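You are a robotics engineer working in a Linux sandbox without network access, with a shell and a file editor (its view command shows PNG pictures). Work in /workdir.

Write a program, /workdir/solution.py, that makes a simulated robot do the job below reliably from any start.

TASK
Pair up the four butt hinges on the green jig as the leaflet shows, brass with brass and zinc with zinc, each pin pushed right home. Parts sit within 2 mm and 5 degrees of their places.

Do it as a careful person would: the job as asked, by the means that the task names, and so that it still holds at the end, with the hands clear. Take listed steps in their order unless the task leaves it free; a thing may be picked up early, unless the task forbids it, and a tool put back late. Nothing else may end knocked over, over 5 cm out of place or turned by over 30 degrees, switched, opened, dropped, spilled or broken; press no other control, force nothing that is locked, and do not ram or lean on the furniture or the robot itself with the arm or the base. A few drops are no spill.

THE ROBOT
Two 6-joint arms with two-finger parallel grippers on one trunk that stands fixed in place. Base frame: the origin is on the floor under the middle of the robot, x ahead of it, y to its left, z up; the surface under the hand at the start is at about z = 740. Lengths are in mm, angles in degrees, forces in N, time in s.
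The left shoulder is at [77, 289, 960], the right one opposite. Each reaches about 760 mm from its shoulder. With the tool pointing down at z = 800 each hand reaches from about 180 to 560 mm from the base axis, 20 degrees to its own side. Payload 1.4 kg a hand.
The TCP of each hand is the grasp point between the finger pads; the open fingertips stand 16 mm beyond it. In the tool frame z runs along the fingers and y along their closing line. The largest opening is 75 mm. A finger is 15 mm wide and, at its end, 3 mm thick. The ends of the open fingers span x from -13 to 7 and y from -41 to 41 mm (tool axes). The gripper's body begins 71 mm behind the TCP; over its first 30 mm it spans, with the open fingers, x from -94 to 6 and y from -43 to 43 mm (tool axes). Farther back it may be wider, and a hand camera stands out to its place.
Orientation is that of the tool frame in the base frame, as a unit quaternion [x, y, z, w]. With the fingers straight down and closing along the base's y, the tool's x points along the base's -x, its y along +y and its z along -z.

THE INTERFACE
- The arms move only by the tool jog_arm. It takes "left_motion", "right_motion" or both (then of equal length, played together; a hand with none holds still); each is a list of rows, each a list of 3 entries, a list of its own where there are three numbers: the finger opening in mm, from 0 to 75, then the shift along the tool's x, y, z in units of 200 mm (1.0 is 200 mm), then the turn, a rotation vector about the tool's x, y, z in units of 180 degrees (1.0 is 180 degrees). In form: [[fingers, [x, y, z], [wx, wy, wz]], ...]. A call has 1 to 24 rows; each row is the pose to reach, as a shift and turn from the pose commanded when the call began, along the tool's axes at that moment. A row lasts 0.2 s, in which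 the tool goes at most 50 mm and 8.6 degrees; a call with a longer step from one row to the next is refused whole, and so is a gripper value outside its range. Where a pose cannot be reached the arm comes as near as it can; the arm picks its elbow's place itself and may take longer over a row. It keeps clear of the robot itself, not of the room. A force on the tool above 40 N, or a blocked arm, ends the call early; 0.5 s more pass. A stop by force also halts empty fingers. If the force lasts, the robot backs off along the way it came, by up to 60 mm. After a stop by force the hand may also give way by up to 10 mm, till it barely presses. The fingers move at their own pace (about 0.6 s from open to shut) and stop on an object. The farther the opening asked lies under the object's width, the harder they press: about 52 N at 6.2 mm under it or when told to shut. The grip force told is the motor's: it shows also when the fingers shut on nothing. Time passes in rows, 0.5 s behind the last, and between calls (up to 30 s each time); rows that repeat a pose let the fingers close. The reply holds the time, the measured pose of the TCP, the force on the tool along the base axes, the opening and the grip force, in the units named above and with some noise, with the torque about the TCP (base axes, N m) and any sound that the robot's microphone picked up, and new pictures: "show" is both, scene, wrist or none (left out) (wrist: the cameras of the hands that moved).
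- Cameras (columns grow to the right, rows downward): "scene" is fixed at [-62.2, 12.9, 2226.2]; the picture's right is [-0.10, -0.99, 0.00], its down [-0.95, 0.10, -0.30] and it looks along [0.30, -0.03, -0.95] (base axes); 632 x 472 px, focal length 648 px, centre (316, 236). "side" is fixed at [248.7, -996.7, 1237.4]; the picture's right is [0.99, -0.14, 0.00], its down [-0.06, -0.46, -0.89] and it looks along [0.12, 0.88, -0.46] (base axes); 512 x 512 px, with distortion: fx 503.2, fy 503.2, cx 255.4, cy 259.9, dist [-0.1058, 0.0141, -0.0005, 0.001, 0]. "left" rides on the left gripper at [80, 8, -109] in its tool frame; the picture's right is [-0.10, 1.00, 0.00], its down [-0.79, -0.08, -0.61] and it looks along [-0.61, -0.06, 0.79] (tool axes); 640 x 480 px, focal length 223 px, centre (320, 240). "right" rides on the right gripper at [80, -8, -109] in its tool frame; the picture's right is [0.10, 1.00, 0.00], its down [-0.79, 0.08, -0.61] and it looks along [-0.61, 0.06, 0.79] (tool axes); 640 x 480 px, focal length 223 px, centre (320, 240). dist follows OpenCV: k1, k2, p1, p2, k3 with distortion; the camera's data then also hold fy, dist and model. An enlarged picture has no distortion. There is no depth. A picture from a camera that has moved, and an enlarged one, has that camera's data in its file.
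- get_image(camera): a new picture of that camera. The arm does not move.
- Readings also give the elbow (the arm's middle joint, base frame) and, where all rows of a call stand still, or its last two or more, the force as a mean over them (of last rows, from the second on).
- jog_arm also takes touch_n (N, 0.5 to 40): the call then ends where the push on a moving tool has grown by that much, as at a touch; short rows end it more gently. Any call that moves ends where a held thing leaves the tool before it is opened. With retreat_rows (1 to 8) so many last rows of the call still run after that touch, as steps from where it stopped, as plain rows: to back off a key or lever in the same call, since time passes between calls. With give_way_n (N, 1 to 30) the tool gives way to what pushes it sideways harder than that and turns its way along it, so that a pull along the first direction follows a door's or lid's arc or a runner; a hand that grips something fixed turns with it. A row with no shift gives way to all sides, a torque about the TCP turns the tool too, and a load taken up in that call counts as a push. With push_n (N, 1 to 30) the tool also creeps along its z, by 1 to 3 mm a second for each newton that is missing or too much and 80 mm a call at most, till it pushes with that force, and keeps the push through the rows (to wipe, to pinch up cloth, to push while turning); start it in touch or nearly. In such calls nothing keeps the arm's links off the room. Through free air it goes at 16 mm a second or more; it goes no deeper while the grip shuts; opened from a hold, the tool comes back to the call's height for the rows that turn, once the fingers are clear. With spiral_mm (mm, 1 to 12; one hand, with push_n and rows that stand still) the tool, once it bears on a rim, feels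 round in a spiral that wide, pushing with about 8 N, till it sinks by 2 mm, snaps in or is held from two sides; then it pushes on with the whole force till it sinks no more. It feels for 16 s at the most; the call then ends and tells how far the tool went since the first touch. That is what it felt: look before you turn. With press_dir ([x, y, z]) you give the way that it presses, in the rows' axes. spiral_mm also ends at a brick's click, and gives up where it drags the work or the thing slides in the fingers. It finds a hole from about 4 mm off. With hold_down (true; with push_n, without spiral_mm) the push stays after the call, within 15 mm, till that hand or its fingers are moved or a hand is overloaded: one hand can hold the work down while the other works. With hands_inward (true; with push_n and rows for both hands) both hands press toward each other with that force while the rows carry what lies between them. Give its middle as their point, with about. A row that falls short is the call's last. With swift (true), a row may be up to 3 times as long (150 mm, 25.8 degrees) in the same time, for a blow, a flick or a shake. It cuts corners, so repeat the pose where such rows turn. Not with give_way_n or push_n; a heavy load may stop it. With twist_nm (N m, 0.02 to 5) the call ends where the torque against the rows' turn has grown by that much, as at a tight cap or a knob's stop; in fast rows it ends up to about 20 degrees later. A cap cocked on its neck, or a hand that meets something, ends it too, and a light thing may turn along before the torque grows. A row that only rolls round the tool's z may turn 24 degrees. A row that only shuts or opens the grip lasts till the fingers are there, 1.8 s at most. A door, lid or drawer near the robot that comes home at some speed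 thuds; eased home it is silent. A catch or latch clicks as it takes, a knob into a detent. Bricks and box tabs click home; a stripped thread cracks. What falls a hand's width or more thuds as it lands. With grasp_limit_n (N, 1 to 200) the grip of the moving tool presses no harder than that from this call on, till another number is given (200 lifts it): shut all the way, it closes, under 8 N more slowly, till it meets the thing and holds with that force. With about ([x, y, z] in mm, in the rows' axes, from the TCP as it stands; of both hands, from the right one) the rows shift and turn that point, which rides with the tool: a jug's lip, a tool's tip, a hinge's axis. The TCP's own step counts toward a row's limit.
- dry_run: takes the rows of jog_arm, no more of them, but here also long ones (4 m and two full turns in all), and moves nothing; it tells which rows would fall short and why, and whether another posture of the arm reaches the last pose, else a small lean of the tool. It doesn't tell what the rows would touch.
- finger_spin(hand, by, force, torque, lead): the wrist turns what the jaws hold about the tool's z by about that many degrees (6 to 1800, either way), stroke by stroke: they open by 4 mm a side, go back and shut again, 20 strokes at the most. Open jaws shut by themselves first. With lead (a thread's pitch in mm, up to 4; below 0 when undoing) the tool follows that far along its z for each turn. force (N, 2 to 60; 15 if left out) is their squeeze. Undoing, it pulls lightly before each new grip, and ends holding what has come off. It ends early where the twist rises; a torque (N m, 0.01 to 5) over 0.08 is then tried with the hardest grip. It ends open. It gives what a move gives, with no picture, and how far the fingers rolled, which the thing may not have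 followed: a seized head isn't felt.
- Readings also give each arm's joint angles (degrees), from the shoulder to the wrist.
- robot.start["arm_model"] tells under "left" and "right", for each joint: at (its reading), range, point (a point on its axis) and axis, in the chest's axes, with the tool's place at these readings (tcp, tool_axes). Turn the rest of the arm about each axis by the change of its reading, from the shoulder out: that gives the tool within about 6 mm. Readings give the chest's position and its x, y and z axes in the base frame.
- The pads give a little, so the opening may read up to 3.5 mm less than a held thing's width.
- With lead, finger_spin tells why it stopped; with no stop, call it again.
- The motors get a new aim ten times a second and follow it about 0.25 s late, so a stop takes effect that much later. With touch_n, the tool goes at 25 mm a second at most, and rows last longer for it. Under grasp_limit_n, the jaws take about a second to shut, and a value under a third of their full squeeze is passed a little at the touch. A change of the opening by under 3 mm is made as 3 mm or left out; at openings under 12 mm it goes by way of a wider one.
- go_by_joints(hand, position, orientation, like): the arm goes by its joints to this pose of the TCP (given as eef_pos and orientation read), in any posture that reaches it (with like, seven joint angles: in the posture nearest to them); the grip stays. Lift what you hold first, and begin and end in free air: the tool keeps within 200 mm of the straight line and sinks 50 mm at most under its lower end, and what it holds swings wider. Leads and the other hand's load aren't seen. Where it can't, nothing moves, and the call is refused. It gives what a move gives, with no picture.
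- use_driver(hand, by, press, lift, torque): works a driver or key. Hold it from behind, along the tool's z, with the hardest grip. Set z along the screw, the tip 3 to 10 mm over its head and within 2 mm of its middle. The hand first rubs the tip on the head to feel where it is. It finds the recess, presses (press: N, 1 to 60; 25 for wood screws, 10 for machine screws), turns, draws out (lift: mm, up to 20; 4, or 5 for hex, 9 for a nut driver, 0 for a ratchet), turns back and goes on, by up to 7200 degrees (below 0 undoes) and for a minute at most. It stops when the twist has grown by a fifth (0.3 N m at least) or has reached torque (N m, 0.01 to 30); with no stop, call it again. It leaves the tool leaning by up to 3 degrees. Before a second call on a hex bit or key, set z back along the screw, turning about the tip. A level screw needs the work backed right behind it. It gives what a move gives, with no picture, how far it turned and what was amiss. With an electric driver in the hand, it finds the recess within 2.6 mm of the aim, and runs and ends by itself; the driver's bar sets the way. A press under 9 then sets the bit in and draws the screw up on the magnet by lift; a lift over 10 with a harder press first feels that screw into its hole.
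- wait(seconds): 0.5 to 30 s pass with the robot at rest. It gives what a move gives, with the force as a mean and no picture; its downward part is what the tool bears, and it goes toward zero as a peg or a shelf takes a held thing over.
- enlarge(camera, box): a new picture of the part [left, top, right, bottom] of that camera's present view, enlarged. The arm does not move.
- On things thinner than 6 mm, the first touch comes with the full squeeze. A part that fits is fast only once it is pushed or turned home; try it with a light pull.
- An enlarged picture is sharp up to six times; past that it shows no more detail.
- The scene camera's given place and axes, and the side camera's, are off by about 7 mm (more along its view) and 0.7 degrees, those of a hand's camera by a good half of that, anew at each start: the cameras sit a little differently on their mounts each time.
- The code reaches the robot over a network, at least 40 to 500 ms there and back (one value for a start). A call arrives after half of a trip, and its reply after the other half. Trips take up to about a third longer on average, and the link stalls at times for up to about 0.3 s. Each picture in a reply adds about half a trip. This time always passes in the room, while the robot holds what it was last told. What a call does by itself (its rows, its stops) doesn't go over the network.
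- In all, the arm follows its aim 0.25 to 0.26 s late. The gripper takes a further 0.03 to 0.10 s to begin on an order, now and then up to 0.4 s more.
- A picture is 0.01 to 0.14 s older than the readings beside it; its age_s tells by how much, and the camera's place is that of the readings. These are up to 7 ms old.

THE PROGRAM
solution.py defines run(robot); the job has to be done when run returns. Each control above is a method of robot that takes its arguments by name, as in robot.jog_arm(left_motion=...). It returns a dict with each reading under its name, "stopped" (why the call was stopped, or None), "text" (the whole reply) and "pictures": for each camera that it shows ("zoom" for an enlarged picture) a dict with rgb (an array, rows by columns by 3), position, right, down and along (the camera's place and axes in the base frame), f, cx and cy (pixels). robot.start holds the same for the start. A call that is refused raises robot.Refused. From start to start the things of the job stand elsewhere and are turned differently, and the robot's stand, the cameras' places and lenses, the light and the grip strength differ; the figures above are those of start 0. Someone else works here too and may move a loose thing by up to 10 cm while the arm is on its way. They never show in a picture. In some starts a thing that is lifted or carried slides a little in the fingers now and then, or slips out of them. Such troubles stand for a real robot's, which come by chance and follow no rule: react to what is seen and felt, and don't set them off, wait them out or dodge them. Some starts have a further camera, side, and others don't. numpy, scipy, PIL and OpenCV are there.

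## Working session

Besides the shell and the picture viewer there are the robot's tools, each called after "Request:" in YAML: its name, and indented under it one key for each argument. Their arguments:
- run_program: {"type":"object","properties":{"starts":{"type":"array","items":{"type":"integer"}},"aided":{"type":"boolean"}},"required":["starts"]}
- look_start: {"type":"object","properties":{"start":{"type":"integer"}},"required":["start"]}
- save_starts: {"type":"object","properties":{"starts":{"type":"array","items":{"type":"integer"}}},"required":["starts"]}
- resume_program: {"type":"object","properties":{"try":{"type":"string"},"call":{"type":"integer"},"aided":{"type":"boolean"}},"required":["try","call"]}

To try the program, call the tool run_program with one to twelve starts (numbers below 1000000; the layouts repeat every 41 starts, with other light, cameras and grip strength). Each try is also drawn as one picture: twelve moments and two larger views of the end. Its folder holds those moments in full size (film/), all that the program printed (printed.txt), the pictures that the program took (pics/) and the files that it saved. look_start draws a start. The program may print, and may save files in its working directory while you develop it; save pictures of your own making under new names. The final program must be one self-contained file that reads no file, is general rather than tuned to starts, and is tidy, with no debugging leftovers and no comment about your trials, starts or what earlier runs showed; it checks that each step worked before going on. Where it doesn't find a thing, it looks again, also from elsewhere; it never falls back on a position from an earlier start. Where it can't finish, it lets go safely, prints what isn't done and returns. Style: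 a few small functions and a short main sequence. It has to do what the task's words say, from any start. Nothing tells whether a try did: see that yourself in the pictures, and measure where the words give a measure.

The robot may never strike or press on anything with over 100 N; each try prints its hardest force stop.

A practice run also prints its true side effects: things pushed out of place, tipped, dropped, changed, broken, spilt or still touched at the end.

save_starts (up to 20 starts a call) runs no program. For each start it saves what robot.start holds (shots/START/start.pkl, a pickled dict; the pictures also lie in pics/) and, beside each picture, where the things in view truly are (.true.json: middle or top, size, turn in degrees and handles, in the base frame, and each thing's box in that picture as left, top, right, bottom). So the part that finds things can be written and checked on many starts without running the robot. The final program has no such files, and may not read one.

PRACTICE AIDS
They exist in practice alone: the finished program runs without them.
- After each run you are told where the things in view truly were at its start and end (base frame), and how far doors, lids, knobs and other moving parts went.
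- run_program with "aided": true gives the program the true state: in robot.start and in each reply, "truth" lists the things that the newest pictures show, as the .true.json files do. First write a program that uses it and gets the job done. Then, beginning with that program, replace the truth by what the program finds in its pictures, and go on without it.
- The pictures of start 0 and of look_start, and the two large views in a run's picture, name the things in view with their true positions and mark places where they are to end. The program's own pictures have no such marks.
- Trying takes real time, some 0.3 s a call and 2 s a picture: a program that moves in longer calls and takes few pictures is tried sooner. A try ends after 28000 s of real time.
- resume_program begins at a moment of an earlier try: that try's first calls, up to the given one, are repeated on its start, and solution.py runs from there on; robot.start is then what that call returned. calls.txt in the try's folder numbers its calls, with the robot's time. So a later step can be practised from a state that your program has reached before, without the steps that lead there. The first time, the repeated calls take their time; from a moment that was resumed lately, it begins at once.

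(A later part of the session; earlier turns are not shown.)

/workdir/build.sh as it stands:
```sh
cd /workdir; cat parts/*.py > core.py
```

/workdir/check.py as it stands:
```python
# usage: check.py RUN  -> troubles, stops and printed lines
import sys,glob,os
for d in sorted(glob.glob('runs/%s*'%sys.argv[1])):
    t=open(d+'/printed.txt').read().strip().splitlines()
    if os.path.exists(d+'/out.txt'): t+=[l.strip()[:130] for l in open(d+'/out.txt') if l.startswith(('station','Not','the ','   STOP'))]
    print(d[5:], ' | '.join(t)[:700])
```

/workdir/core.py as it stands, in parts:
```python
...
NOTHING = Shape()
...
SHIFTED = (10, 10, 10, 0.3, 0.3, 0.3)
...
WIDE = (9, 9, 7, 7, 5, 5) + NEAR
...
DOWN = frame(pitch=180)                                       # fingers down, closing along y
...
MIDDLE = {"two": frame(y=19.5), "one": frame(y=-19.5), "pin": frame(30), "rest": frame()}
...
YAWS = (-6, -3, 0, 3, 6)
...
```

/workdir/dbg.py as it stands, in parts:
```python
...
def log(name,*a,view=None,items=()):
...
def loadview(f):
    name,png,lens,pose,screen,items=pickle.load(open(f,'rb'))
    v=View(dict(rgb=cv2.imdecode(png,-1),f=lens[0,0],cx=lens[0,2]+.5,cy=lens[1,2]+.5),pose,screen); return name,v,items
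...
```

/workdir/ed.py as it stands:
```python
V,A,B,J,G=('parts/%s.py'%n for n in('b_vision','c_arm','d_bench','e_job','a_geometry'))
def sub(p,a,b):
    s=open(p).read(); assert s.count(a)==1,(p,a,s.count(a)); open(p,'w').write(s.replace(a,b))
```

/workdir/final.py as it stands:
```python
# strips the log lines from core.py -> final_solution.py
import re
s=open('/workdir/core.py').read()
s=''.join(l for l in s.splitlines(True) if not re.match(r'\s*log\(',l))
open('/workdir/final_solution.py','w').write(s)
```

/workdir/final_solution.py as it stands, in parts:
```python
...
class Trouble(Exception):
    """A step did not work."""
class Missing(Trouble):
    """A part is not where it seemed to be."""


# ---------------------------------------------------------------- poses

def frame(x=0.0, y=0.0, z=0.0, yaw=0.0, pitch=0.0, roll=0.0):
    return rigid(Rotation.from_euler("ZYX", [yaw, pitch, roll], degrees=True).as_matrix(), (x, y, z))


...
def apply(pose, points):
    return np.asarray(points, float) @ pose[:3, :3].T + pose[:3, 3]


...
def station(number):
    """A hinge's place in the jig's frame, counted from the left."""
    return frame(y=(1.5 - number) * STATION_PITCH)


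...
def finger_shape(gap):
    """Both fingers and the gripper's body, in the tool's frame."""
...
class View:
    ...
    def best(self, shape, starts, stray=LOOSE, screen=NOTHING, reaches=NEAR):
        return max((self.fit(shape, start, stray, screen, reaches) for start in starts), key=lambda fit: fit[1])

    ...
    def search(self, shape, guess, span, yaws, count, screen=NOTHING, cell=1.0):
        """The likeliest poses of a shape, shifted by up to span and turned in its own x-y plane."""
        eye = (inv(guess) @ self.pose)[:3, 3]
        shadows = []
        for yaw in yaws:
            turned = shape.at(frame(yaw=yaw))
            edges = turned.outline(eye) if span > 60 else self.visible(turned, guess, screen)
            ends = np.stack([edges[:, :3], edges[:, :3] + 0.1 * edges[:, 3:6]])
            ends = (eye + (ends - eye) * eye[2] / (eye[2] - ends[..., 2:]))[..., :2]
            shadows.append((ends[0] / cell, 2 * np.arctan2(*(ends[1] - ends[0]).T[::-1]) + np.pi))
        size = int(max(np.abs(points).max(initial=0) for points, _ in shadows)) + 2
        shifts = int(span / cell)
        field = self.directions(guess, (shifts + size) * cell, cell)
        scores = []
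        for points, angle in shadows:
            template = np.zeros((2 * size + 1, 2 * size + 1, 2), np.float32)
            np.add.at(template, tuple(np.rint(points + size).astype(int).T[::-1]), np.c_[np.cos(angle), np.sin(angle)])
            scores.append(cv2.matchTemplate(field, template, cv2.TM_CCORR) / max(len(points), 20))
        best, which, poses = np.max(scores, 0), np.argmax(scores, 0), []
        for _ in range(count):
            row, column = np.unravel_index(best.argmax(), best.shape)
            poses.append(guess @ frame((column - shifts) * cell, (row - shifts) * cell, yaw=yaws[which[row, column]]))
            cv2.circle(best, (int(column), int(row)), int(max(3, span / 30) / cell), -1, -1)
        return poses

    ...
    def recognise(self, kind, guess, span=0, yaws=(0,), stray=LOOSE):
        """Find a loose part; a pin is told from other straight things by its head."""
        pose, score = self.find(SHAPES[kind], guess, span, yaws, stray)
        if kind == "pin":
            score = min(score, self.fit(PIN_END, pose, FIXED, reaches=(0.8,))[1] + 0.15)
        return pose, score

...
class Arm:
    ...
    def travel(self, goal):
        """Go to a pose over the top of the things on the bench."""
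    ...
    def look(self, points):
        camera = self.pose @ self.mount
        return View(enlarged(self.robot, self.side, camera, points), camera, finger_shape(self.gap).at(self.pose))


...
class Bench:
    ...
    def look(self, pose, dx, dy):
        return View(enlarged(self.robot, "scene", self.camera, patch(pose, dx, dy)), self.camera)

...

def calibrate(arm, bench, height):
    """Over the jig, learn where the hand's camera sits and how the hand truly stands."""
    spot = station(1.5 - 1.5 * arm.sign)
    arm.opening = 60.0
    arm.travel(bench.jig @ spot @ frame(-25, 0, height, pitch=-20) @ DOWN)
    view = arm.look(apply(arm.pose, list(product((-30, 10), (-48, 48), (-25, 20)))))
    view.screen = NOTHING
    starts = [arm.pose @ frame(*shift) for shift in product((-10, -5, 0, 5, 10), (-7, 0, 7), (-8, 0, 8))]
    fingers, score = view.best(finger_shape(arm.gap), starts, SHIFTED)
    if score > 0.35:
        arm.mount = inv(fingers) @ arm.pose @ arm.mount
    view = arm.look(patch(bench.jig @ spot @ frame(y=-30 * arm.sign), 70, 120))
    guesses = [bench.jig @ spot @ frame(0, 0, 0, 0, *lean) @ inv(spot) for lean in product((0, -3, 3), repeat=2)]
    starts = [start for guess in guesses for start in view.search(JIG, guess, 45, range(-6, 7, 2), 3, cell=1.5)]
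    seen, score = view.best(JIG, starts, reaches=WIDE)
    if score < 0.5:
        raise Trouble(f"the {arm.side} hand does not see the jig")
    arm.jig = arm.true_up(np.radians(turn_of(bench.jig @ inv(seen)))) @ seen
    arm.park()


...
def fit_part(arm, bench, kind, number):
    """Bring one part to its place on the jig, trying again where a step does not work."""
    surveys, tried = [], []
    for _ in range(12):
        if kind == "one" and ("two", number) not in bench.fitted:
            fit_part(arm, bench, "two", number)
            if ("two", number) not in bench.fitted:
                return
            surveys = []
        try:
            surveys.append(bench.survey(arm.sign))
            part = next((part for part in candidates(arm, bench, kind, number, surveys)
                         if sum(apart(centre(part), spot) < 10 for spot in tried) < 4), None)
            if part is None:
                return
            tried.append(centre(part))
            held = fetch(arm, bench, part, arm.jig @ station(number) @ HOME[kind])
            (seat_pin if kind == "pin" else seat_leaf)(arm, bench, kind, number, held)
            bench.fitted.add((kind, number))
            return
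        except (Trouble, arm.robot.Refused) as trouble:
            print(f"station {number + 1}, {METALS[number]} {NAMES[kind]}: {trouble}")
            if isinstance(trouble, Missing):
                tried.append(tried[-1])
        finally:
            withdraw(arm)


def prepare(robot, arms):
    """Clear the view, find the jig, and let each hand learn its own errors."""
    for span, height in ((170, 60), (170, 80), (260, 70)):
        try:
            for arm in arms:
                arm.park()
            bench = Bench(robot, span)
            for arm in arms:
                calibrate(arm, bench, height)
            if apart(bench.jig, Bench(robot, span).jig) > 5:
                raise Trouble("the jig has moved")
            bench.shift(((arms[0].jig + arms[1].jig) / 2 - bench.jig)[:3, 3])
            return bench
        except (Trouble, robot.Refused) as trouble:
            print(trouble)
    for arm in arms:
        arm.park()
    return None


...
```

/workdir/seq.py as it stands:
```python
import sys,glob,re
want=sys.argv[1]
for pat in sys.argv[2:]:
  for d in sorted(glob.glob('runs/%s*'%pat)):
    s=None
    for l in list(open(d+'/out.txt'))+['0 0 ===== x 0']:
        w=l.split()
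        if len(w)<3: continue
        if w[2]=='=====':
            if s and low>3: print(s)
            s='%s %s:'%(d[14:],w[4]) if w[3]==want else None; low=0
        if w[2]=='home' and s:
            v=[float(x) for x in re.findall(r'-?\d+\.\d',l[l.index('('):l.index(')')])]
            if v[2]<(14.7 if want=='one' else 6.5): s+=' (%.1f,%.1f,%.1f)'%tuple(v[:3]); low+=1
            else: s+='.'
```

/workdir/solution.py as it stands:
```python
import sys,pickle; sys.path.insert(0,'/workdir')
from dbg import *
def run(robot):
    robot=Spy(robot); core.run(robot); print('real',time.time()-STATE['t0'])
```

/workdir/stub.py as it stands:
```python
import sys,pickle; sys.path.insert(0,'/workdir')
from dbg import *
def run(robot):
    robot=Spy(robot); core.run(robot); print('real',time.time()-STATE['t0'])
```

```bash
cd /workdir && python3 - <<'E'
from ed import *
sub(B,'''def calibrate(arm, bench, height):
    """Over the jig, learn where the hand's camera sits and how the hand truly stands."""
    spot = station(1.5 - 1.5 * arm.sign)
    arm.opening = 60.0
    arm.travel(bench.jig @ spot @ frame(-25, 0, height, pitch=-20) @ DOWN)
    view = arm.look(apply(arm.pose, list(product((-30, 10), (-48, 48), (-25, 20)))))
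    view.screen = NOTHING
    starts = [arm.pose @ frame(*shift) for shift in product((-10, -5, 0, 5, 10), (-7, 0, 7), (-8, 0, 8))]
    fingers, score = view.best(finger_shape(arm.gap), starts, SHIFTED)
    log("fingers", inv(arm.pose) @ fingers, score, view=view, items=[(finger_shape(arm.gap), fingers)])
    if score > 0.35:
        arm.mount = inv(fingers) @ arm.pose @ arm.mount
''','''def find_mount(arm, least):
    """Learn where the hand's camera sits, from where it sees the open fingers."""
    view = arm.look(apply(arm.pose, list(product((-30, 10), (-48, 48), (-25, 20)))))
    view.screen = NOTHING
    starts = [arm.pose @ frame(*shift) for shift in product((-10, -5, 0, 5, 10), (-7, 0, 7), (-12, -4, 4, 12))]
    fingers, score = view.best(finger_shape(arm.gap), starts, SHIFTED, reaches=WIDE)
    log("fingers", inv(arm.pose) @ fingers, score, view=view, items=[(finger_shape(arm.gap), fingers)])
    if score < least:
        raise Trouble(f"the {arm.side} hand does not see both its fingers")
    arm.mount = inv(fingers) @ arm.pose @ arm.mount


def calibrate(arm, bench, height, least):
    """Over the jig, learn how the hand and its camera truly stand."""
    spot = station(1.5 - 1.5 * arm.sign)
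    arm.opening = 60.0
    arm.travel(bench.jig @ spot @ frame(-25, 0, height, pitch=-20) @ DOWN)
    find_mount(arm, least)
''')
sub(J,"for span, height in ((170, 60), (170, 80), (260, 70)):","for span, height, least in ((170, 60, 0.7), (170, 80, 0.65), (260, 70, 0.6), (260, 50, 0.35)):")
sub(J,"calibrate(arm, bench, height)","calibrate(arm, bench, height, least)")
sub(V,'''            shadows.append((ends[0] / cell,''','''            ends = ends[:, norm(ends[0], axis=1) < 260]         # a grazing view casts endless shadows
            shadows.append((ends[0] / cell,''')
sub(J,"except (Trouble, arm.robot.Refused) as trouble:","except (*FAULTS, arm.robot.Refused) as trouble:")
sub(J,"except (Trouble, robot.Refused) as trouble:","except (*FAULTS, robot.Refused) as trouble:")
sub(G,'''    """A part is not where it seemed to be."""
''','''    """A part is not where it seemed to be."""


FAULTS = (Trouble, ValueError, cv2.error)      # what a new try may cure, also a fit that breaks down
''')
E
sh build.sh; grep -n "plan \|locate" runs/028_start43/out.txt | sed -n '25,45p' | cut -c1-200
cat > z31.py <<'E'
from dbg import *
import resource
for l in open('runs/028_start43/out.txt'):
    w=l.split()
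    if len(w)>3 and w[2]=='=====': part=w[3]
    if len(w)>3 and w[2]=='locate' and part=='pin':
        name,v,items=loadview('runs/028_start43/v%03d.pkl'%int(w[3][1:])); g=items[0][1]; t=time.time()
        eye=(inv(g)@v.pose)[:3,3]
        out=[v.recognise('pin',frame(z=r)@g@MIDDLE['pin']@frame(0,0,0,0,p,0)@inv(MIDDLE['pin']),22,YAWS)[1] for r in (0,28) for p in (0,20,-20,-30,30)]
        print(w[3],eye,np.round(out,2).tolist(),'%.1fs'%(time.time()-t),resource.getrusage(0).ru_maxrss//1000,'MB')
E
python3 z31.py
```

```text
115: 358 c178 plan  [0.00 (-3.4 0.0 19.8|y180.0 p15.0 r180.0) None]
116: 369 c183 locate #77 (382.0 178.5 736.4|y59.4 p-0.3 r0.5) 0.87 1
117: 372 c185 locate #78 (382.0 178.6 736.9|y59.4 p-0.1 r0.5) 0.86 1
142: 407 c208 plan  [0.69 (-5.9 0.0 19.8|y180.0 p25.0 r180.0) None]
143: 420 c212 locate #96 (352.0 285.1 737.3|y83.5 p-0.5 r0.6) 0.81 1
144: 422 c214 locate #97 (352.2 285.0 737.8|y83.5 p-0.3 r0.4) 0.85 1
193: 486 c258 plan  [3.28 (3.4 -0.0 19.8|y-0.0 p15.0 r180.0) (389.8 -79.0 740.0|y-40.0 p0.0 r0.0)]
194: 499 c261 locate #133 (383.9 -105.8 742.3|y-156.1 p-0.2 r-1.0) 0.77 1
195: 502 c263 locate #134 (384.0 -106.6 742.0|y-156.3 p-0.2 r-0.7) 0.82 1
200: 520 c273 plan  [0.17 (-4.6 0.0 19.9|y180.0 p20.0 r180.0) None]
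201: 530 c277 locate #137 (383.2 -77.7 742.7|y-38.7 p-0.1 r-0.6) 0.84 1
202: 533 c279 locate #138 (383.2 -77.0 742.7|y-38.6 p-0.0 r-0.6) 0.81 1
248: 593 c320 plan  [0.00 (-3.4 0.0 19.8|y180.0 p15.0 r180.0) None]
249: 604 c323 locate #172 (410.2 -412.7 740.3|y-85.1 p-1.0 r-1.0) 0.87 1
250: 607 c325 locate #173 (410.2 -412.3 740.6|y-85.1 p-0.7 r-1.2) 0.86 1
274: 640 c348 plan  [7.85 (-14.2 1.1 10.6|y-175.0 p39.7 r-172.2) None]
275: 653 c351 locate #190 (693.8 269.7 743.8|y21.3 p1.5 r-0.6) 0.89 3
276: 653 c351 plan  [6.92 (-14.2 1.1 10.6|y-175.0 p39.7 r-172.2) None]
277: 656 c354 locate #191 (706.0 268.5 760.3|y21.2 p-0.1 r-0.6) 0.85 5
278: 656 c354 plan  [8.27 (-14.2 1.1 10.6|y-175.0 p39.7 r-172.2) None]
279: 659 c357 locate #192 (708.3 268.9 759.4|y21.2 p-0.2 r-0.6) 0.89 1
#190 [-129.5   13.8   95.8] [0.88, 0.27, 0.9, 0.34, 0.28, 0.19, 0.32, 0.89, 0.33, 0.19] 2.4s 127 MB
#191 [-145.6   18.    78.5] [0.85, 0.36, 0.84, 0.38, 0.32, 0.25, 0.15, 0.85, 0.29, 0.12] 2.0s 129 MB
#192 [-141.3   15.3   80. ] [0.89, 0.42, 0.88, 0.32, 0.3, 0.21, 0.39, 0.27, 0.25, 0.14] 2.2s 149 MB
#193 [-136.    14.6   59.2] [0.89, 0.22, 0.22, 0.18, 0.24, 0.23, 0.27, 0.28, 0.23, 0.1] 2.4s 149 MB
#210 [-137.3   14.8   91.2] [0.87, 0.33, 0.86, 0.35, 0.3, 0.25, 0.34, 0.88, 0.23, 0.24] 2.5s 149 MB
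#211 [-137.7   12.7   56. ] [0.91, 0.41, 0.27, 0.26, 0.35, 0.27, 0.26, 0.3, 0.33, 0.08] 2.4s 149 MB
#226 [-111.9   -6.5  135.6] [0.87, 0.88, 0.43, 0.48, 0.3, 0.29, 0.26, 0.4, 0.47, 0.3] 2.4s 149 MB
#227 [-116.8   -9.7  111.5] [0.85, 0.83, 0.39, 0.4, 0.24, 0.32, 0.3, 0.84, 0.34, 0.34] 2.6s 149 MB
#242 [-113.4   -4.9  138.6] [0.83, 0.84, 0.46, 0.52, 0.24, 0.26, 0.3, 0.84, 0.51, 0.33] 2.4s 149 MB
#243 [-118.8   -7.7  111.8] [0.89, 0.89, 0.49, 0.43, 0.26, 0.35, 0.21, 0.35, 0.37, 0.37] 2.5s 149 MB
```

```bash
cd /workdir
python3 final.py; python3 lint.py final_solution.py; cp stub.py solution.py; rm -rf runs/019*/v*.jpg
```

```text
undefined set()
```

Request:
run_program:
  starts: [50,41,56,58,60,83,84,91,92,95,96,99]

```text
start 50: the program ran to its end; ended at 810 s after 398 calls; force stops 0; side effects: none; picture: runs/029_start50/film.png
truly, at the start (base frame, mm): brass two-knuckle leaf middle [502.0, 270.0, 747.0], turned -96.0 degrees; brass one-knuckle leaf middle [406.0, 55.0, 747.0], turned 159.0 degrees; brass hinge pin middle [629.0, 338.0, 766.0], turned -74.0 degrees; brass two-knuckle leaf middle [522.0, 366.0, 747.0], turned 89.0 degrees; brass one-knuckle leaf middle [366.0, 380.0, 747.0], turned -123.0 degrees; brass hinge pin middle [642.0, 289.0, 766.0], turned -74.0 degrees; zinc two-knuckle leaf middle [513.0, -340.0, 747.0], turned -109.0 degrees; zinc one-knuckle leaf middle [378.0, -275.0, 747.0], turned -130.0 degrees; zinc hinge pin middle [656.0, -352.0, 766.0], turned -110.0 degrees; zinc two-knuckle leaf middle [491.0, -439.0, 747.0], turned 23.0 degrees; zinc one-knuckle leaf middle [389.0, -476.0, 747.0], turned -100.0 degrees; zinc hinge pin middle [639.0, -399.0, 766.0], turned -110.0 degrees; zinc pin rest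 middle [653.0, -377.0, 753.0], turned -110.0 degrees; brass pin rest middle [641.0, 315.0, 753.0], turned -74.0 degrees
truly, at the end (base frame, mm): brass two-knuckle leaf middle [535.0, 128.0, 777.0], turned -89.0 degrees; brass one-knuckle leaf middle [535.0, 90.0, 777.0], turned -90.0 degrees; brass hinge pin middle [527.0, 3.0, 777.0], turned -89.0 degrees; brass two-knuckle leaf middle [535.0, 22.0, 777.0], turned -89.0 degrees; brass one-knuckle leaf middle [535.0, -16.0, 777.0], turned -90.0 degrees; brass hinge pin middle [527.0, 109.0, 777.0], turned -89.0 degrees; zinc two-knuckle leaf middle [535.0, -84.0, 777.0], turned -89.0 degrees; zinc one-knuckle leaf middle [535.0, -122.0, 777.0], turned -91.0 degrees; zinc hinge pin middle [527.0, -103.0, 777.0], turned -90.0 degrees; zinc two-knuckle leaf middle [535.0, -190.0, 777.0], turned -90.0 degrees; zinc one-knuckle leaf middle [535.0, -228.0, 777.0], turned -90.0 degrees; zinc hinge pin middle [527.0, -209.0, 777.0], turned -90.0 degrees

start 41: the program ran to its end; ended at 776 s after 366 calls; force stops 0; side effects: none; picture: runs/029_start41/film.png
truly, at the start (base frame, mm): brass two-knuckle leaf middle [309.0, 99.0, 747.0], turned -77.0 degrees; brass one-knuckle leaf middle [333.0, 202.0, 747.0], turned -99.0 degrees; brass hinge pin middle [502.0, 300.0, 766.0], turned -93.0 degrees; brass two-knuckle leaf middle [482.0, 393.0, 747.0], turned -71.0 degrees; brass one-knuckle leaf middle [376.0, 450.0, 747.0], turned -166.0 degrees; brass hinge pin middle [500.0, 250.0, 766.0], turned -93.0 degrees; zinc two-knuckle leaf middle [295.0, -211.0, 747.0], turned -99.0 degrees; zinc one-knuckle leaf middle [257.0, -340.0, 747.0], turned 61.0 degrees; zinc hinge pin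 middle [559.0, -346.0, 766.0], turned -82.0 degrees; zinc two-knuckle leaf middle [366.0, -398.0, 747.0], turned -161.0 degrees; zinc one-knuckle leaf middle [352.0, -530.0, 747.0], turned -44.0 degrees; zinc hinge pin middle [565.0, -395.0, 766.0], turned -82.0 degrees; brass pin rest middle [507.0, 275.0, 753.0], turned -93.0 degrees; zinc pin rest middle [567.0, -370.0, 753.0], turned -82.0 degrees
truly, at the end (base frame, mm): brass two-knuckle leaf middle [435.0, 128.0, 777.0], turned -89.0 degrees; brass one-knuckle leaf middle [435.0, 90.0, 777.0], turned -90.0 degrees; brass hinge pin middle [427.0, 3.0, 777.0], turned -89.0 degrees; brass two-knuckle leaf middle [435.0, 22.0, 777.0], turned -89.0 degrees; brass one-knuckle leaf middle [435.0, -16.0, 777.0], turned -90.0 degrees; brass hinge pin middle [427.0, 109.0, 777.0], turned -89.0 degrees; zinc two-knuckle leaf middle [435.0, -83.0, 777.0], turned -90.0 degrees; zinc one-knuckle leaf middle [435.0, -122.0, 777.0], turned -90.0 degrees; zinc hinge pin middle [427.0, -103.0, 777.0], turned -90.0 degrees; zinc two-knuckle leaf middle [435.0, -190.0, 777.0], turned -89.0 degrees; zinc one-knuckle leaf middle [435.0, -229.0, 777.0], turned -90.0 degrees; zinc hinge pin middle [427.0, -209.0, 777.0], turned -90.0 degrees

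start 56: the program ran to its end; ended at 1301 s after 534 calls; force stops 0; side effects: none; picture: runs/029_start56/film.png
truly, at the start (base frame, mm): brass two-knuckle leaf middle [368.0, 165.0, 747.0], turned 173.0 degrees; brass one-knuckle leaf middle [252.0, 182.0, 747.0], turned -40.0 degrees; brass hinge pin middle [539.0, 253.0, 766.0], turned -88.0 degrees; brass two-knuckle leaf middle [452.0, 363.0, 747.0], turned 1.0 degrees; brass one-knuckle leaf middle [305.0, 308.0, 747.0], turned 75.0 degrees; brass hinge pin middle [541.0, 203.0, 766.0], turned -88.0 degrees; zinc two-knuckle leaf middle [391.0, -408.0, 747.0], turned -82.0 degrees; zinc one-knuckle leaf middle [282.0, -322.0, 747.0], turned 11.0 degrees; zinc hinge pin middle [590.0, -324.0, 766.0], turned -89.0 degrees; zinc two-knuckle leaf middle [445.0, -570.0, 747.0], turned 62.0 degrees; zinc one-knuckle leaf middle [321.0, -565.0, 747.0], turned -159.0 degrees; zinc hinge pin middle [591.0, -374.0, 766.0], turned -89.0 degrees; brass pin rest middle [545.0, 228.0, 753.0], turned -88.0 degrees
truly, at the end (base frame, mm): brass two-knuckle leaf middle [435.0, 78.0, 777.0], turned -89.0 degrees; brass one-knuckle leaf middle [435.0, 40.0, 777.0], turned -90.0 degrees; brass hinge pin middle [427.0, -47.0, 777.0], turned -89.0 degrees; brass two-knuckle leaf middle [435.0, -28.0, 777.0], turned -89.0 degrees; brass one-knuckle leaf middle [435.0, -66.0, 777.0], turned -90.0 degrees; brass hinge pin middle [427.0, 59.0, 777.0], turned -89.0 degrees; zinc two-knuckle leaf middle [435.0, -134.0, 777.0], turned -90.0 degrees; zinc one-knuckle leaf middle [435.0, -173.0, 777.0], turned -90.0 degrees; zinc hinge pin middle [427.0, -153.0, 777.0], turned -90.0 degrees; zinc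 two-knuckle leaf middle [435.0, -240.0, 777.0], turned -89.0 degrees; zinc one-knuckle leaf middle [435.0, -278.0, 777.0], turned -90.0 degrees; zinc hinge pin middle [427.0, -259.0, 777.0], turned -89.0 degrees

start 58: the program ran to its end; ended at 860 s after 360 calls; force stops 0; side effects: none; picture: runs/029_start58/film.png
truly, at the start (base frame, mm): brass two-knuckle leaf middle [402.0, 275.0, 747.0], turned -115.0 degrees; brass one-knuckle leaf middle [280.0, 180.0, 747.0], turned 67.0 degrees; brass hinge pin middle [535.0, 319.0, 766.0], turned -97.0 degrees; brass two-knuckle leaf middle [460.0, 437.0, 747.0], turned 11.0 degrees; brass one-knuckle leaf middle [341.0, 444.0, 747.0], turned -15.0 degrees; brass hinge pin middle [529.0, 269.0, 766.0], turned -97.0 degrees; zinc two-knuckle leaf middle [405.0, -329.0, 747.0], turned -89.0 degrees; zinc one-knuckle leaf middle [286.0, -351.0, 747.0], turned 160.0 degrees; zinc hinge pin middle [506.0, -371.0, 766.0], turned -94.0 degrees; zinc two-knuckle leaf middle [382.0, -455.0, 747.0], turned -86.0 degrees; zinc one-knuckle leaf middle [276.0, -510.0, 747.0], turned -114.0 degrees; zinc hinge pin middle [503.0, -421.0, 766.0], turned -94.0 degrees; brass pin rest middle [537.0, 293.0, 753.0], turned -97.0 degrees; zinc pin rest middle [510.0, -397.0, 753.0], turned -94.0 degrees; butt hinge leaflet middle [701.0, -135.0, 873.0], turned -81.0 degrees
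truly, at the end (base frame, mm): brass two-knuckle leaf middle [435.0, 129.0, 777.0], turned -89.0 degrees; brass one-knuckle leaf middle [435.0, 90.0, 777.0], turned -90.0 degrees; brass hinge pin middle [427.0, 3.0, 777.0], turned -89.0 degrees; brass two-knuckle leaf middle [435.0, 23.0, 777.0], turned -89.0 degrees; brass one-knuckle leaf middle [435.0, -16.0, 777.0], turned -90.0 degrees; brass hinge pin middle [427.0, 109.0, 777.0], turned -89.0 degrees; zinc two-knuckle leaf middle [435.0, -83.0, 777.0], turned -90.0 degrees; zinc one-knuckle leaf middle [435.0, -122.0, 777.0], turned -90.0 degrees; zinc hinge pin middle [427.0, -103.0, 777.0], turned -90.0 degrees; zinc two-knuckle leaf middle [435.0, -189.0, 777.0], turned -89.0 degrees; zinc one-knuckle leaf middle [435.0, -228.0, 777.0], turned -90.0 degrees; zinc hinge pin middle [427.0, -209.0, 777.0], turned -90.0 degrees; zinc pin rest middle [510.0, -397.0, 753.0], turned -94.0 degrees

start 60: the program ran to its end; ended at 880 s after 416 calls; force stops 0; side effects: none; picture: runs/029_start60/film.png
truly, at the start (base frame, mm): brass two-knuckle leaf middle [379.0, 364.0, 747.0], turned -87.0 degrees; brass one-knuckle leaf middle [279.0, 277.0, 747.0], turned -61.0 degrees; brass hinge pin middle [554.0, 373.0, 766.0], turned -81.0 degrees; brass two-knuckle leaf middle [421.0, 527.0, 747.0], turned 125.0 degrees; brass one-knuckle leaf middle [281.0, 395.0, 747.0], turned -85.0 degrees; brass hinge pin middle [561.0, 324.0, 766.0], turned -81.0 degrees; zinc two-knuckle leaf middle [420.0, -258.0, 747.0], turned -37.0 degrees; zinc one-knuckle leaf middle [303.0, -171.0, 747.0], turned -161.0 degrees; zinc hinge pin middle [586.0, -205.0, 766.0], turned -93.0 degrees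; zinc two-knuckle leaf middle [395.0, -396.0, 747.0], turned -119.0 degrees; zinc one-knuckle leaf middle [267.0, -336.0, 747.0], turned 89.0 degrees; zinc hinge pin middle [584.0, -255.0, 766.0], turned -93.0 degrees; brass pin rest middle [563.0, 349.0, 753.0], turned -81.0 degrees; zinc pin rest middle [590.0, -230.0, 753.0], turned -93.0 degrees
truly, at the end (base frame, mm): brass two-knuckle leaf middle [435.0, 228.0, 777.0], turned -89.0 degrees; brass one-knuckle leaf middle [435.0, 190.0, 777.0], turned -90.0 degrees; brass hinge pin middle [427.0, 103.0, 777.0], turned -90.0 degrees; brass two-knuckle leaf middle [435.0, 122.0, 777.0], turned -90.0 degrees; brass one-knuckle leaf middle [435.0, 84.0, 777.0], turned -90.0 degrees; brass hinge pin middle [427.0, 209.0, 777.0], turned -89.0 degrees; zinc two-knuckle leaf middle [435.0, 16.0, 777.0], turned -89.0 degrees; zinc one-knuckle leaf middle [435.0, -22.0, 777.0], turned -90.0 degrees; zinc hinge pin middle [427.0, -3.0, 777.0], turned -90.0 degrees; zinc two-knuckle leaf middle [435.0, -89.0, 777.0], turned -90.0 degrees; zinc one-knuckle leaf middle [435.0, -128.0, 777.0], turned -90.0 degrees; zinc hinge pin middle [427.0, -109.0, 777.0], turned -90.0 degrees

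start 83: the program ran to its end; ended at 843 s after 400 calls; force stops 0; side effects: none; picture: runs/029_start83/film.png
truly, at the start (base frame, mm): brass two-knuckle leaf middle [327.0, 124.0, 747.0], turned -100.0 degrees; brass one-knuckle leaf middle [334.0, 300.0, 747.0], turned 114.0 degrees; brass hinge pin middle [557.0, 386.0, 766.0], turned -63.0 degrees; brass two-knuckle leaf middle [408.0, 469.0, 747.0], turned -79.0 degrees; brass one-knuckle leaf middle [293.0, 469.0, 747.0], turned 82.0 degrees; brass hinge pin middle [580.0, 342.0, 766.0], turned -63.0 degrees; zinc two-knuckle leaf middle [435.0, -255.0, 747.0], turned 166.0 degrees; zinc one-knuckle leaf middle [307.0, -151.0, 747.0], turned -71.0 degrees; zinc hinge pin middle [550.0, -271.0, 766.0], turned -91.0 degrees; zinc two-knuckle leaf middle [575.0, -417.0, 747.0], turned -86.0 degrees; zinc one-knuckle leaf middle [327.0, -367.0, 747.0], turned 26.0 degrees; zinc hinge pin middle [549.0, -321.0, 766.0], turned -91.0 degrees; zinc pin rest middle [555.0, -296.0, 753.0], turned -91.0 degrees; brass pin rest middle [573.0, 366.0, 753.0], turned -63.0 degrees
truly, at the end (base frame, mm): brass two-knuckle leaf middle [485.0, 228.0, 777.0], turned -89.0 degrees; brass one-knuckle leaf middle [485.0, 190.0, 777.0], turned -90.0 degrees; brass hinge pin middle [477.0, 103.0, 777.0], turned -90.0 degrees; brass two-knuckle leaf middle [485.0, 123.0, 777.0], turned -90.0 degrees; brass one-knuckle leaf middle [485.0, 84.0, 777.0], turned -90.0 degrees; brass hinge pin middle [477.0, 209.0, 777.0], turned -90.0 degrees; zinc two-knuckle leaf middle [485.0, 16.0, 777.0], turned -89.0 degrees; zinc one-knuckle leaf middle [485.0, -22.0, 777.0], turned -90.0 degrees; zinc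 hinge pin middle [477.0, -3.0, 777.0], turned -89.0 degrees; zinc two-knuckle leaf middle [485.0, -90.0, 777.0], turned -90.0 degrees; zinc one-knuckle leaf middle [485.0, -129.0, 777.0], turned -90.0 degrees; zinc hinge pin middle [477.0, -109.0, 777.0], turned -90.0 degrees

start 84: the program ran to its end; ended at 1170 s after 467 calls; force stops 0; side effects: none; picture: runs/029_start84/film.png
truly, at the start (base frame, mm): brass two-knuckle leaf middle [479.0, 265.0, 747.0], turned -144.0 degrees; brass one-knuckle leaf middle [404.0, 161.0, 747.0], turned 6.0 degrees; brass hinge pin middle [712.0, 328.0, 766.0], turned -69.0 degrees; brass two-knuckle leaf middle [501.0, 373.0, 747.0], turned 43.0 degrees; brass one-knuckle leaf middle [373.0, 280.0, 747.0], turned -7.0 degrees; brass hinge pin middle [730.0, 281.0, 766.0], turned -69.0 degrees; zinc two-knuckle leaf middle [432.0, -307.0, 747.0], turned 110.0 degrees; zinc one-knuckle leaf middle [376.0, -97.0, 747.0], turned 114.0 degrees; zinc hinge pin middle [624.0, -313.0, 766.0], turned -104.0 degrees; zinc two-knuckle leaf middle [513.0, -476.0, 747.0], turned 7.0 degrees; zinc one-knuckle leaf middle [391.0, -410.0, 747.0], turned -175.0 degrees; zinc hinge pin middle [612.0, -361.0, 766.0], turned -104.0 degrees; zinc pin rest middle [624.0, -339.0, 753.0], turned -104.0 degrees
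truly, at the end (base frame, mm): brass two-knuckle leaf middle [535.0, 178.0, 777.0], turned -89.0 degrees; brass one-knuckle leaf middle [535.0, 140.0, 777.0], turned -90.0 degrees; brass hinge pin middle [527.0, 53.0, 777.0], turned -90.0 degrees; brass two-knuckle leaf middle [535.0, 72.0, 777.0], turned -90.0 degrees; brass one-knuckle leaf middle [535.0, 34.0, 777.0], turned -90.0 degrees; brass hinge pin middle [527.0, 159.0, 777.0], turned -89.0 degrees; zinc two-knuckle leaf middle [535.0, -34.0, 777.0], turned -89.0 degrees; zinc one-knuckle leaf middle [535.0, -73.0, 777.0], turned -90.0 degrees; zinc hinge pin middle [527.0, -53.0, 777.0], turned -90.0 degrees; zinc two-knuckle leaf middle [535.0, -140.0, 777.0], turned -89.0 degrees; zinc one-knuckle leaf middle [535.0, -178.0, 777.0], turned -90.0 degrees; zinc hinge pin middle [527.0, -159.0, 777.0], turned -90.0 degrees

start 91: the program ran to its end; ended at 831 s after 385 calls; force stops 0; side effects: none; picture: runs/029_start91/film.png
truly, at the start (base frame, mm): brass two-knuckle leaf middle [502.0, 270.0, 747.0], turned -96.0 degrees; brass one-knuckle leaf middle [406.0, 56.0, 747.0], turned 159.0 degrees; brass hinge pin middle [628.0, 338.0, 766.0], turned -74.0 degrees; brass two-knuckle leaf middle [522.0, 366.0, 747.0], turned 89.0 degrees; brass one-knuckle leaf middle [366.0, 380.0, 747.0], turned -122.0 degrees; brass hinge pin middle [642.0, 290.0, 766.0], turned -74.0 degrees; zinc two-knuckle leaf middle [513.0, -340.0, 747.0], turned -109.0 degrees; zinc one-knuckle leaf middle [379.0, -275.0, 747.0], turned -130.0 degrees; zinc hinge pin middle [656.0, -352.0, 766.0], turned -110.0 degrees; zinc two-knuckle leaf middle [492.0, -439.0, 747.0], turned 23.0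 degrees; zinc one-knuckle leaf middle [389.0, -476.0, 747.0], turned -100.0 degrees; zinc hinge pin middle [639.0, -399.0, 766.0], turned -110.0 degrees; brass pin rest middle [641.0, 315.0, 753.0], turned -74.0 degrees
truly, at the end (base frame, mm): brass two-knuckle leaf middle [535.0, 129.0, 777.0], turned -89.0 degrees; brass one-knuckle leaf middle [535.0, 90.0, 777.0], turned -90.0 degrees; brass hinge pin middle [527.0, 3.0, 777.0], turned -90.0 degrees; brass two-knuckle leaf middle [535.0, 23.0, 777.0], turned -89.0 degrees; brass one-knuckle leaf middle [535.0, -16.0, 777.0], turned -90.0 degrees; brass hinge pin middle [527.0, 109.0, 777.0], turned -89.0 degrees; zinc two-knuckle leaf middle [535.0, -83.0, 777.0], turned -89.0 degrees; zinc one-knuckle leaf middle [535.0, -122.0, 777.0], turned -90.0 degrees; zinc hinge pin middle [527.0, -103.0, 777.0], turned -90.0 degrees; zinc two-knuckle leaf middle [535.0, -189.0, 777.0], turned -89.0 degrees; zinc one-knuckle leaf middle [535.0, -228.0, 777.0], turned -90.0 degrees; zinc hinge pin middle [527.0, -209.0, 777.0], turned -90.0 degrees

start 92: the program ran to its end; ended at 824 s after 411 calls; force stops 0; side effects: none; picture: runs/029_start92/film.png
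truly, at the start (base frame, mm): brass two-knuckle leaf middle [389.0, 371.0, 747.0], turned 173.0 degrees; brass one-knuckle leaf middle [321.0, 210.0, 747.0], turned -111.0 degrees; brass hinge pin middle [505.0, 378.0, 766.0], turned -83.0 degrees; brass two-knuckle leaf middle [387.0, 472.0, 747.0], turned 99.0 degrees; brass one-knuckle leaf middle [295.0, 363.0, 747.0], turned 177.0 degrees; brass hinge pin middle [511.0, 328.0, 766.0], turned -83.0 degrees; zinc two-knuckle leaf middle [309.0, -129.0, 747.0], turned 108.0 degrees; zinc one-knuckle leaf middle [360.0, -224.0, 747.0], turned -115.0 degrees; zinc hinge pin middle [524.0, -220.0, 766.0], turned -79.0 degrees; zinc two-knuckle leaf middle [374.0, -322.0, 747.0], turned -81.0 degrees; zinc one-knuckle leaf middle [325.0, -415.0, 747.0], turned 115.0 degrees; zinc hinge pin middle [533.0, -269.0, 766.0], turned -79.0 degrees; brass pin rest middle [513.0, 354.0, 753.0], turned -83.0 degrees; zinc pin rest middle [534.0, -243.0, 753.0], turned -79.0 degrees; butt hinge leaflet middle [723.0, 181.0, 873.0], turned -75.0 degrees
truly, at the end (base frame, mm): brass two-knuckle leaf middle [435.0, 228.0, 777.0], turned -90.0 degrees; brass one-knuckle leaf middle [435.0, 190.0, 777.0], turned -90.0 degrees; brass hinge pin middle [427.0, 103.0, 777.0], turned -89.0 degrees; brass two-knuckle leaf middle [435.0, 122.0, 777.0], turned -89.0 degrees; brass one-knuckle leaf middle [435.0, 84.0, 777.0], turned -90.0 degrees; brass hinge pin middle [427.0, 209.0, 777.0], turned -90.0 degrees; zinc two-knuckle leaf middle [435.0, 16.0, 777.0], turned -89.0 degrees; zinc one-knuckle leaf middle [435.0, -22.0, 777.0], turned -91.0 degrees; zinc hinge pin middle [427.0, -3.0, 777.0], turned -90.0 degrees; zinc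 two-knuckle leaf middle [435.0, -89.0, 777.0], turned -90.0 degrees; zinc one-knuckle leaf middle [435.0, -128.0, 777.0], turned -90.0 degrees; zinc hinge pin middle [427.0, -109.0, 777.0], turned -90.0 degrees

start 95: the program ran to its end; ended at 1980 s after 746 calls; force stops 0; side effects: none; picture: runs/029_start95/film.png
truly, at the start (base frame, mm): brass two-knuckle leaf middle [395.0, 163.0, 747.0], turned -166.0 degrees; brass one-knuckle leaf middle [328.0, 56.0, 747.0], turned 151.0 degrees; brass hinge pin middle [562.0, 248.0, 766.0], turned -102.0 degrees; brass two-knuckle leaf middle [435.0, 296.0, 747.0], turned 108.0 degrees; brass one-knuckle leaf middle [313.0, 352.0, 747.0], turned -134.0 degrees; brass hinge pin middle [552.0, 199.0, 766.0], turned -102.0 degrees; zinc two-knuckle leaf middle [479.0, -379.0, 747.0], turned -107.0 degrees; zinc one-knuckle leaf middle [342.0, -192.0, 747.0], turned 113.0 degrees; zinc hinge pin middle [650.0, -268.0, 766.0], turned -82.0 degrees; zinc two-knuckle leaf middle [605.0, -502.0, 747.0], turned 121.0 degrees; zinc one-knuckle leaf middle [386.0, -537.0, 747.0], turned -27.0 degrees; zinc hinge pin middle [657.0, -317.0, 766.0], turned -82.0 degrees; brass pin rest middle [562.0, 222.0, 753.0], turned -102.0 degrees; zinc pin rest middle [659.0, -291.0, 753.0], turned -82.0 degrees
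truly, at the end (base frame, mm): brass two-knuckle leaf middle [485.0, 78.0, 777.0], turned -90.0 degrees; brass one-knuckle leaf middle [485.0, 40.0, 777.0], turned -90.0 degrees; brass hinge pin middle [477.0, -47.0, 777.0], turned -89.0 degrees; brass two-knuckle leaf middle [485.0, -28.0, 777.0], turned -89.0 degrees; brass one-knuckle leaf middle [485.0, -66.0, 777.0], turned -90.0 degrees; brass hinge pin middle [477.0, 59.0, 777.0], turned -90.0 degrees; zinc two-knuckle leaf middle [485.0, -134.0, 777.0], turned -89.0 degrees; zinc one-knuckle leaf middle [485.0, -172.0, 777.0], turned -90.0 degrees; zinc hinge pin middle [477.0, -153.0, 777.0], turned -89.0 degrees; zinc two-knuckle leaf middle [485.0, -240.0, 777.0], turned -89.0 degrees; zinc one-knuckle leaf middle [485.0, -278.0, 777.0], turned -90.0 degrees; zinc hinge pin middle [477.0, -259.0, 777.0], turned 91.0 degrees

start 96: the program ran to its end; ended at 826 s after 392 calls; force stops 0; side effects: none; picture: runs/029_start96/film.png
truly, at the start (base frame, mm): brass two-knuckle leaf middle [426.0, 173.0, 747.0], turned -88.0 degrees; brass one-knuckle leaf middle [283.0, -6.0, 747.0], turned -167.0 degrees; brass hinge pin middle [573.0, 252.0, 766.0], turned -84.0 degrees; brass two-knuckle leaf middle [450.0, 320.0, 747.0], turned -24.0 degrees; brass one-knuckle leaf middle [287.0, 231.0, 747.0], turned 140.0 degrees; brass hinge pin middle [579.0, 202.0, 766.0], turned -84.0 degrees; zinc two-knuckle leaf middle [405.0, -399.0, 747.0], turned -87.0 degrees; zinc one-knuckle leaf middle [314.0, -225.0, 747.0], turned 78.0 degrees; zinc hinge pin middle [523.0, -415.0, 766.0], turned -71.0 degrees; zinc two-knuckle leaf middle [437.0, -600.0, 747.0], turned -116.0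 degrees; zinc one-knuckle leaf middle [281.0, -433.0, 747.0], turned -128.0 degrees; zinc hinge pin middle [540.0, -462.0, 766.0], turned -71.0 degrees; zinc pin rest middle [537.0, -437.0, 753.0], turned -71.0 degrees; butt hinge leaflet middle [685.0, -121.0, 873.0], turned -74.0 degrees; brass pin rest middle [581.0, 227.0, 753.0], turned -84.0 degrees
truly, at the end (base frame, mm): brass two-knuckle leaf middle [435.0, 78.0, 777.0], turned -89.0 degrees; brass one-knuckle leaf middle [435.0, 40.0, 777.0], turned -90.0 degrees; brass hinge pin middle [427.0, -47.0, 777.0], turned -89.0 degrees; brass two-knuckle leaf middle [435.0, -28.0, 777.0], turned -89.0 degrees; brass one-knuckle leaf middle [435.0, -66.0, 777.0], turned -90.0 degrees; brass hinge pin middle [427.0, 59.0, 777.0], turned -89.0 degrees; zinc two-knuckle leaf middle [435.0, -134.0, 777.0], turned -89.0 degrees; zinc one-knuckle leaf middle [435.0, -173.0, 777.0], turned -90.0 degrees; zinc hinge pin middle [427.0, -153.0, 777.0], turned -89.0 degrees; zinc two-knuckle leaf middle [435.0, -240.0, 777.0], turned -89.0 degrees; zinc one-knuckle leaf middle [435.0, -279.0, 777.0], turned -90.0 degrees; zinc hinge pin middle [427.0, -259.0, 777.0], turned -90.0 degrees; zinc pin rest middle [536.0, -436.0, 753.0], turned -71.0 degrees

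start 99: the program ran to its end; ended at 909 s after 382 calls; force stops 0; side effects: none; picture: runs/029_start99/film.png
truly, at the start (base frame, mm): brass two-knuckle leaf middle [402.0, 275.0, 747.0], turned -115.0 degrees; brass one-knuckle leaf middle [280.0, 180.0, 747.0], turned 67.0 degrees; brass hinge pin middle [535.0, 319.0, 766.0], turned -97.0 degrees; brass two-knuckle leaf middle [460.0, 437.0, 747.0], turned 11.0 degrees; brass one-knuckle leaf middle [341.0, 444.0, 747.0], turned -15.0 degrees; brass hinge pin middle [529.0, 269.0, 766.0], turned -97.0 degrees; zinc two-knuckle leaf middle [405.0, -329.0, 747.0], turned -89.0 degrees; zinc one-knuckle leaf middle [286.0, -351.0, 747.0], turned 160.0 degrees; zinc hinge pin middle [506.0, -372.0, 766.0], turned -94.0 degrees; zinc two-knuckle leaf middle [382.0, -455.0, 747.0], turned -86.0 degrees; zinc one-knuckle leaf middle [276.0, -510.0, 747.0], turned -115.0 degrees; zinc hinge pin middle [502.0, -421.0, 766.0], turned -94.0 degrees; brass pin rest middle [537.0, 293.0, 753.0], turned -97.0 degrees; zinc pin rest middle [510.0, -397.0, 753.0], turned -94.0 degrees; butt hinge leaflet middle [701.0, -136.0, 873.0], turned -81.0 degrees
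truly, at the end (base frame, mm): brass two-knuckle leaf middle [435.0, 128.0, 777.0], turned -89.0 degrees; brass one-knuckle leaf middle [435.0, 90.0, 777.0], turned -90.0 degrees; brass hinge pin middle [427.0, 3.0, 777.0], turned -89.0 degrees; brass two-knuckle leaf middle [435.0, 22.0, 777.0], turned -89.0 degrees; brass one-knuckle leaf middle [435.0, -16.0, 777.0], turned -90.0 degrees; brass hinge pin middle [427.0, 109.0, 777.0], turned -90.0 degrees; zinc two-knuckle leaf middle [435.0, -84.0, 777.0], turned -90.0 degrees; zinc one-knuckle leaf middle [435.0, -122.0, 777.0], turned -90.0 degrees; zinc hinge pin middle [427.0, -103.0, 777.0], turned -90.0 degrees; zinc two-knuckle leaf middle [435.0, -190.0, 777.0], turned -89.0 degrees; zinc one-knuckle leaf middle [435.0, -228.0, 777.0], turned -90.0 degrees; zinc hinge pin middle [427.0, -209.0, 777.0], turned -89.0 degrees; zinc pin rest middle [510.0, -397.0, 753.0], turned -94.0 degrees
```

```bash
cd /workdir; python3 check.py 029; grep -h ' fingers #' runs/029*/out.txt | awk '{printf "%s ", $NF}'; echo; grep "=====" runs/029_start95/out.txt | awk '{printf "%s:%s%s ", $1,$4,$5}'; echo; grep "=====" runs/029_start56/out.txt | awk '{printf "%s:%s%s ", $1,$4,$5}'; echo;  grep "=====" runs/029_start84/out.txt | awk '{printf "%s:%s%s ", $1,$4,$5}'; echo; python3 seq.py one 029 | cut -c1-260
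```

```text
029_start41 
029_start50 station 2, brass two-knuckle leaf: it is not where it was | STOP stopped in row 6 (right hand): the held thing left the tool; the commanded pose is now the measured one | station 4, zinc two-knuckle leaf: it is not in the fingers
029_start56 STOP stopped in row 6 (left hand): the held thing left the tool; the commanded pose is now the measured one | station 2, brass one-knuckle leaf: it is not in the fingers | station 4, zinc pin: it does not find the bore | station 4, zinc pin: it is not where it was | station 4, zinc pin: it is not where it was
029_start58 
029_start60 station 1, brass one-knuckle leaf: it is not where it was
029_start83 station 2, brass two-knuckle leaf: it is not where it was
029_start84 station 1, brass pin: it is not where it was
029_start91 
029_start92 
029_start95 station 1, brass two-knuckle leaf: it is not where it was | station 3, zinc pin: it does not find the bore | station 4, zinc pin: it does not find the bore | station 4, zinc pin: it is not where it was | station 4, zinc pin: it is not where it was | station 4, zinc pin: it is not where it was | station 4, zinc pin: it does not find the bore | station 4, zinc pin: it does not find the bore
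029_start96 STOP stopped in row 5 (left hand): the held thing left the tool; the commanded pose is now the measured one | station 2, brass two-knuckle leaf: stopped in row 5 (left hand): the held thing left the tool; the commanded pose is now the measu | STOP stopped in row 8 (left hand): the held thing left the tool; the commanded pose is now the measured one | station 2, brass one-knuckle leaf: it is not in the fingers | STOP stopped in row 22 (right hand): the held thing left the tool; the commanded pose is now the measured one | station 3, zinc one-knuckle leaf: stopped in row 22 (right hand): the held thing left the tool; the commanded pose is now the meas
029_start99 STOP stopped in row 5 (left hand): the held thing left the tool; the commanded pose is now the measured one | station 1, brass one-knuckle leaf: it is not in the fingers
0.82 0.81 0.83 0.81 0.83 0.82 0.83 0.79 0.80 0.81 0.85 0.80 0.78 0.73 0.84 0.77 0.87 0.84 0.83 0.78 0.84 0.85 0.84 0.84 
49:two0 80:two0 132:two1 220:two2 282:two3 385:one0 445:one1 503:one2 606:one3 671:pin0 738:pin1 824:pin2 997:pin2 1090:pin3 1294:pin3 1317:pin3 1340:pin3 1362:pin3 1544:pin3 1788:pin3 
51:two0 114:two1 167:two2 229:two3 316:one0 391:one1 459:one1 522:one2 602:one3 664:pin0 740:pin1 832:pin2 905:pin3 1175:pin3 1198:pin3 1219:pin3 
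52:two0 117:two1 223:two2 326:two3 427:one0 518:one1 580:one2 720:one3 786:pin0 816:pin0 918:pin1 1010:pin2 1091:pin3 
41 0:.. (-0.8,-0.1,14.5) (-0.7,-0.1,14.6) (0.1,0.4,7.4) (-0.0,-0.1,0.4) (-0.6,-0.1,-0.9)
41 3:.... (0.9,0.3,14.4) (1.0,0.4,14.3) (1.1,0.4,14.3).. (-0.9,0.4,9.7) (-0.1,-0.1,0.4) (-0.4,-0.3,-0.6)
50 2:.. (-0.6,0.6,13.9) (-0.6,-1.9,6.8) (0.3,-0.3,0.0) (-0.7,0.7,-0.9)
50 3:... (-1.0,0.4,14.1) (0.1,-0.0,8.0) (-0.0,-0.2,0.4) (-0.5,-0.1,-1.5)
56 2:... (-1.3,0.4,14.5) (-1.3,0.4,14.5) (-0.8,0.4,14.6).. (-0.0,-0.5,10.2) (0.5,-0.5,-0.1) (-0.5,-0.0,-1.4)
56 3:... (-0.8,0.2,14.0) (1.3,0.3,13.0) (-1.1,-0.4,8.3) (0.2,-0.4,0.3) (-0.3,0.5,-1.5)
58 1:... (-1.1,-0.0,14.4) (0.4,-1.1,9.4) (-0.3,0.3,0.5) (-0.1,-0.5,-1.0)
58 2:.. (-1.1,0.1,14.3) (-0.7,-0.7,7.7) (-0.0,-0.3,0.4) (-0.0,-0.3,-0.8)
60 1:.. (-1.0,0.2,14.4) (-0.9,0.2,14.3) (-0.8,0.1,14.3).. (-0.9,-0.2,14.2) (-0.9,-0.2,14.3) (-0.9,-0.2,14.3).... (0.9,-0.6,13.9) (0.8,-0.5,13.9) (-0.3,1.1,8.0) (0.4,-0.3,-0.4) (0.4,0.5,-0.8)
84 0:.. (-1.0,-0.0,14.2) (0.4,-0.1,7.5) (-0.3,-0.1,0.7) (-0.6,-0.1,-0.4)
84 2:........ (-1.8,-0.4,11.4) (-0.8,0.1,9.1) (-0.7,-0.4,0.6) (-0.1,0.2,-1.5)
84 3:.. (-1.3,0.8,8.0) (-0.5,0.2,3.5) (-0.4,-0.0,0.6) (0.0,1.0,-1.6)
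92 0:.. (1.1,-0.3,14.3) (1.2,-0.4,14.3) (1.2,-0.4,14.3)... (-0.7,0.4,9.2) (-0.8,-0.8,4.3) (0.3,-0.4,0.2) (-0.4,-0.4,-0.6)
92 3:... (0.4,0.3,14.5) (0.4,0.4,14.6) (0.5,0.4,14.5).. (-0.9,0.1,10.3) (-0.6,0.5,4.1) (-0.2,-0.2,0.2) (-0.2,0.4,-0.6)
96 0:... (-0.8,-0.7,14.4) (0.1,1.1,8.2) (-0.7,-1.2,4.2) (0.2,-0.4,0.1) (-0.5,-0.5,-1.2)
```

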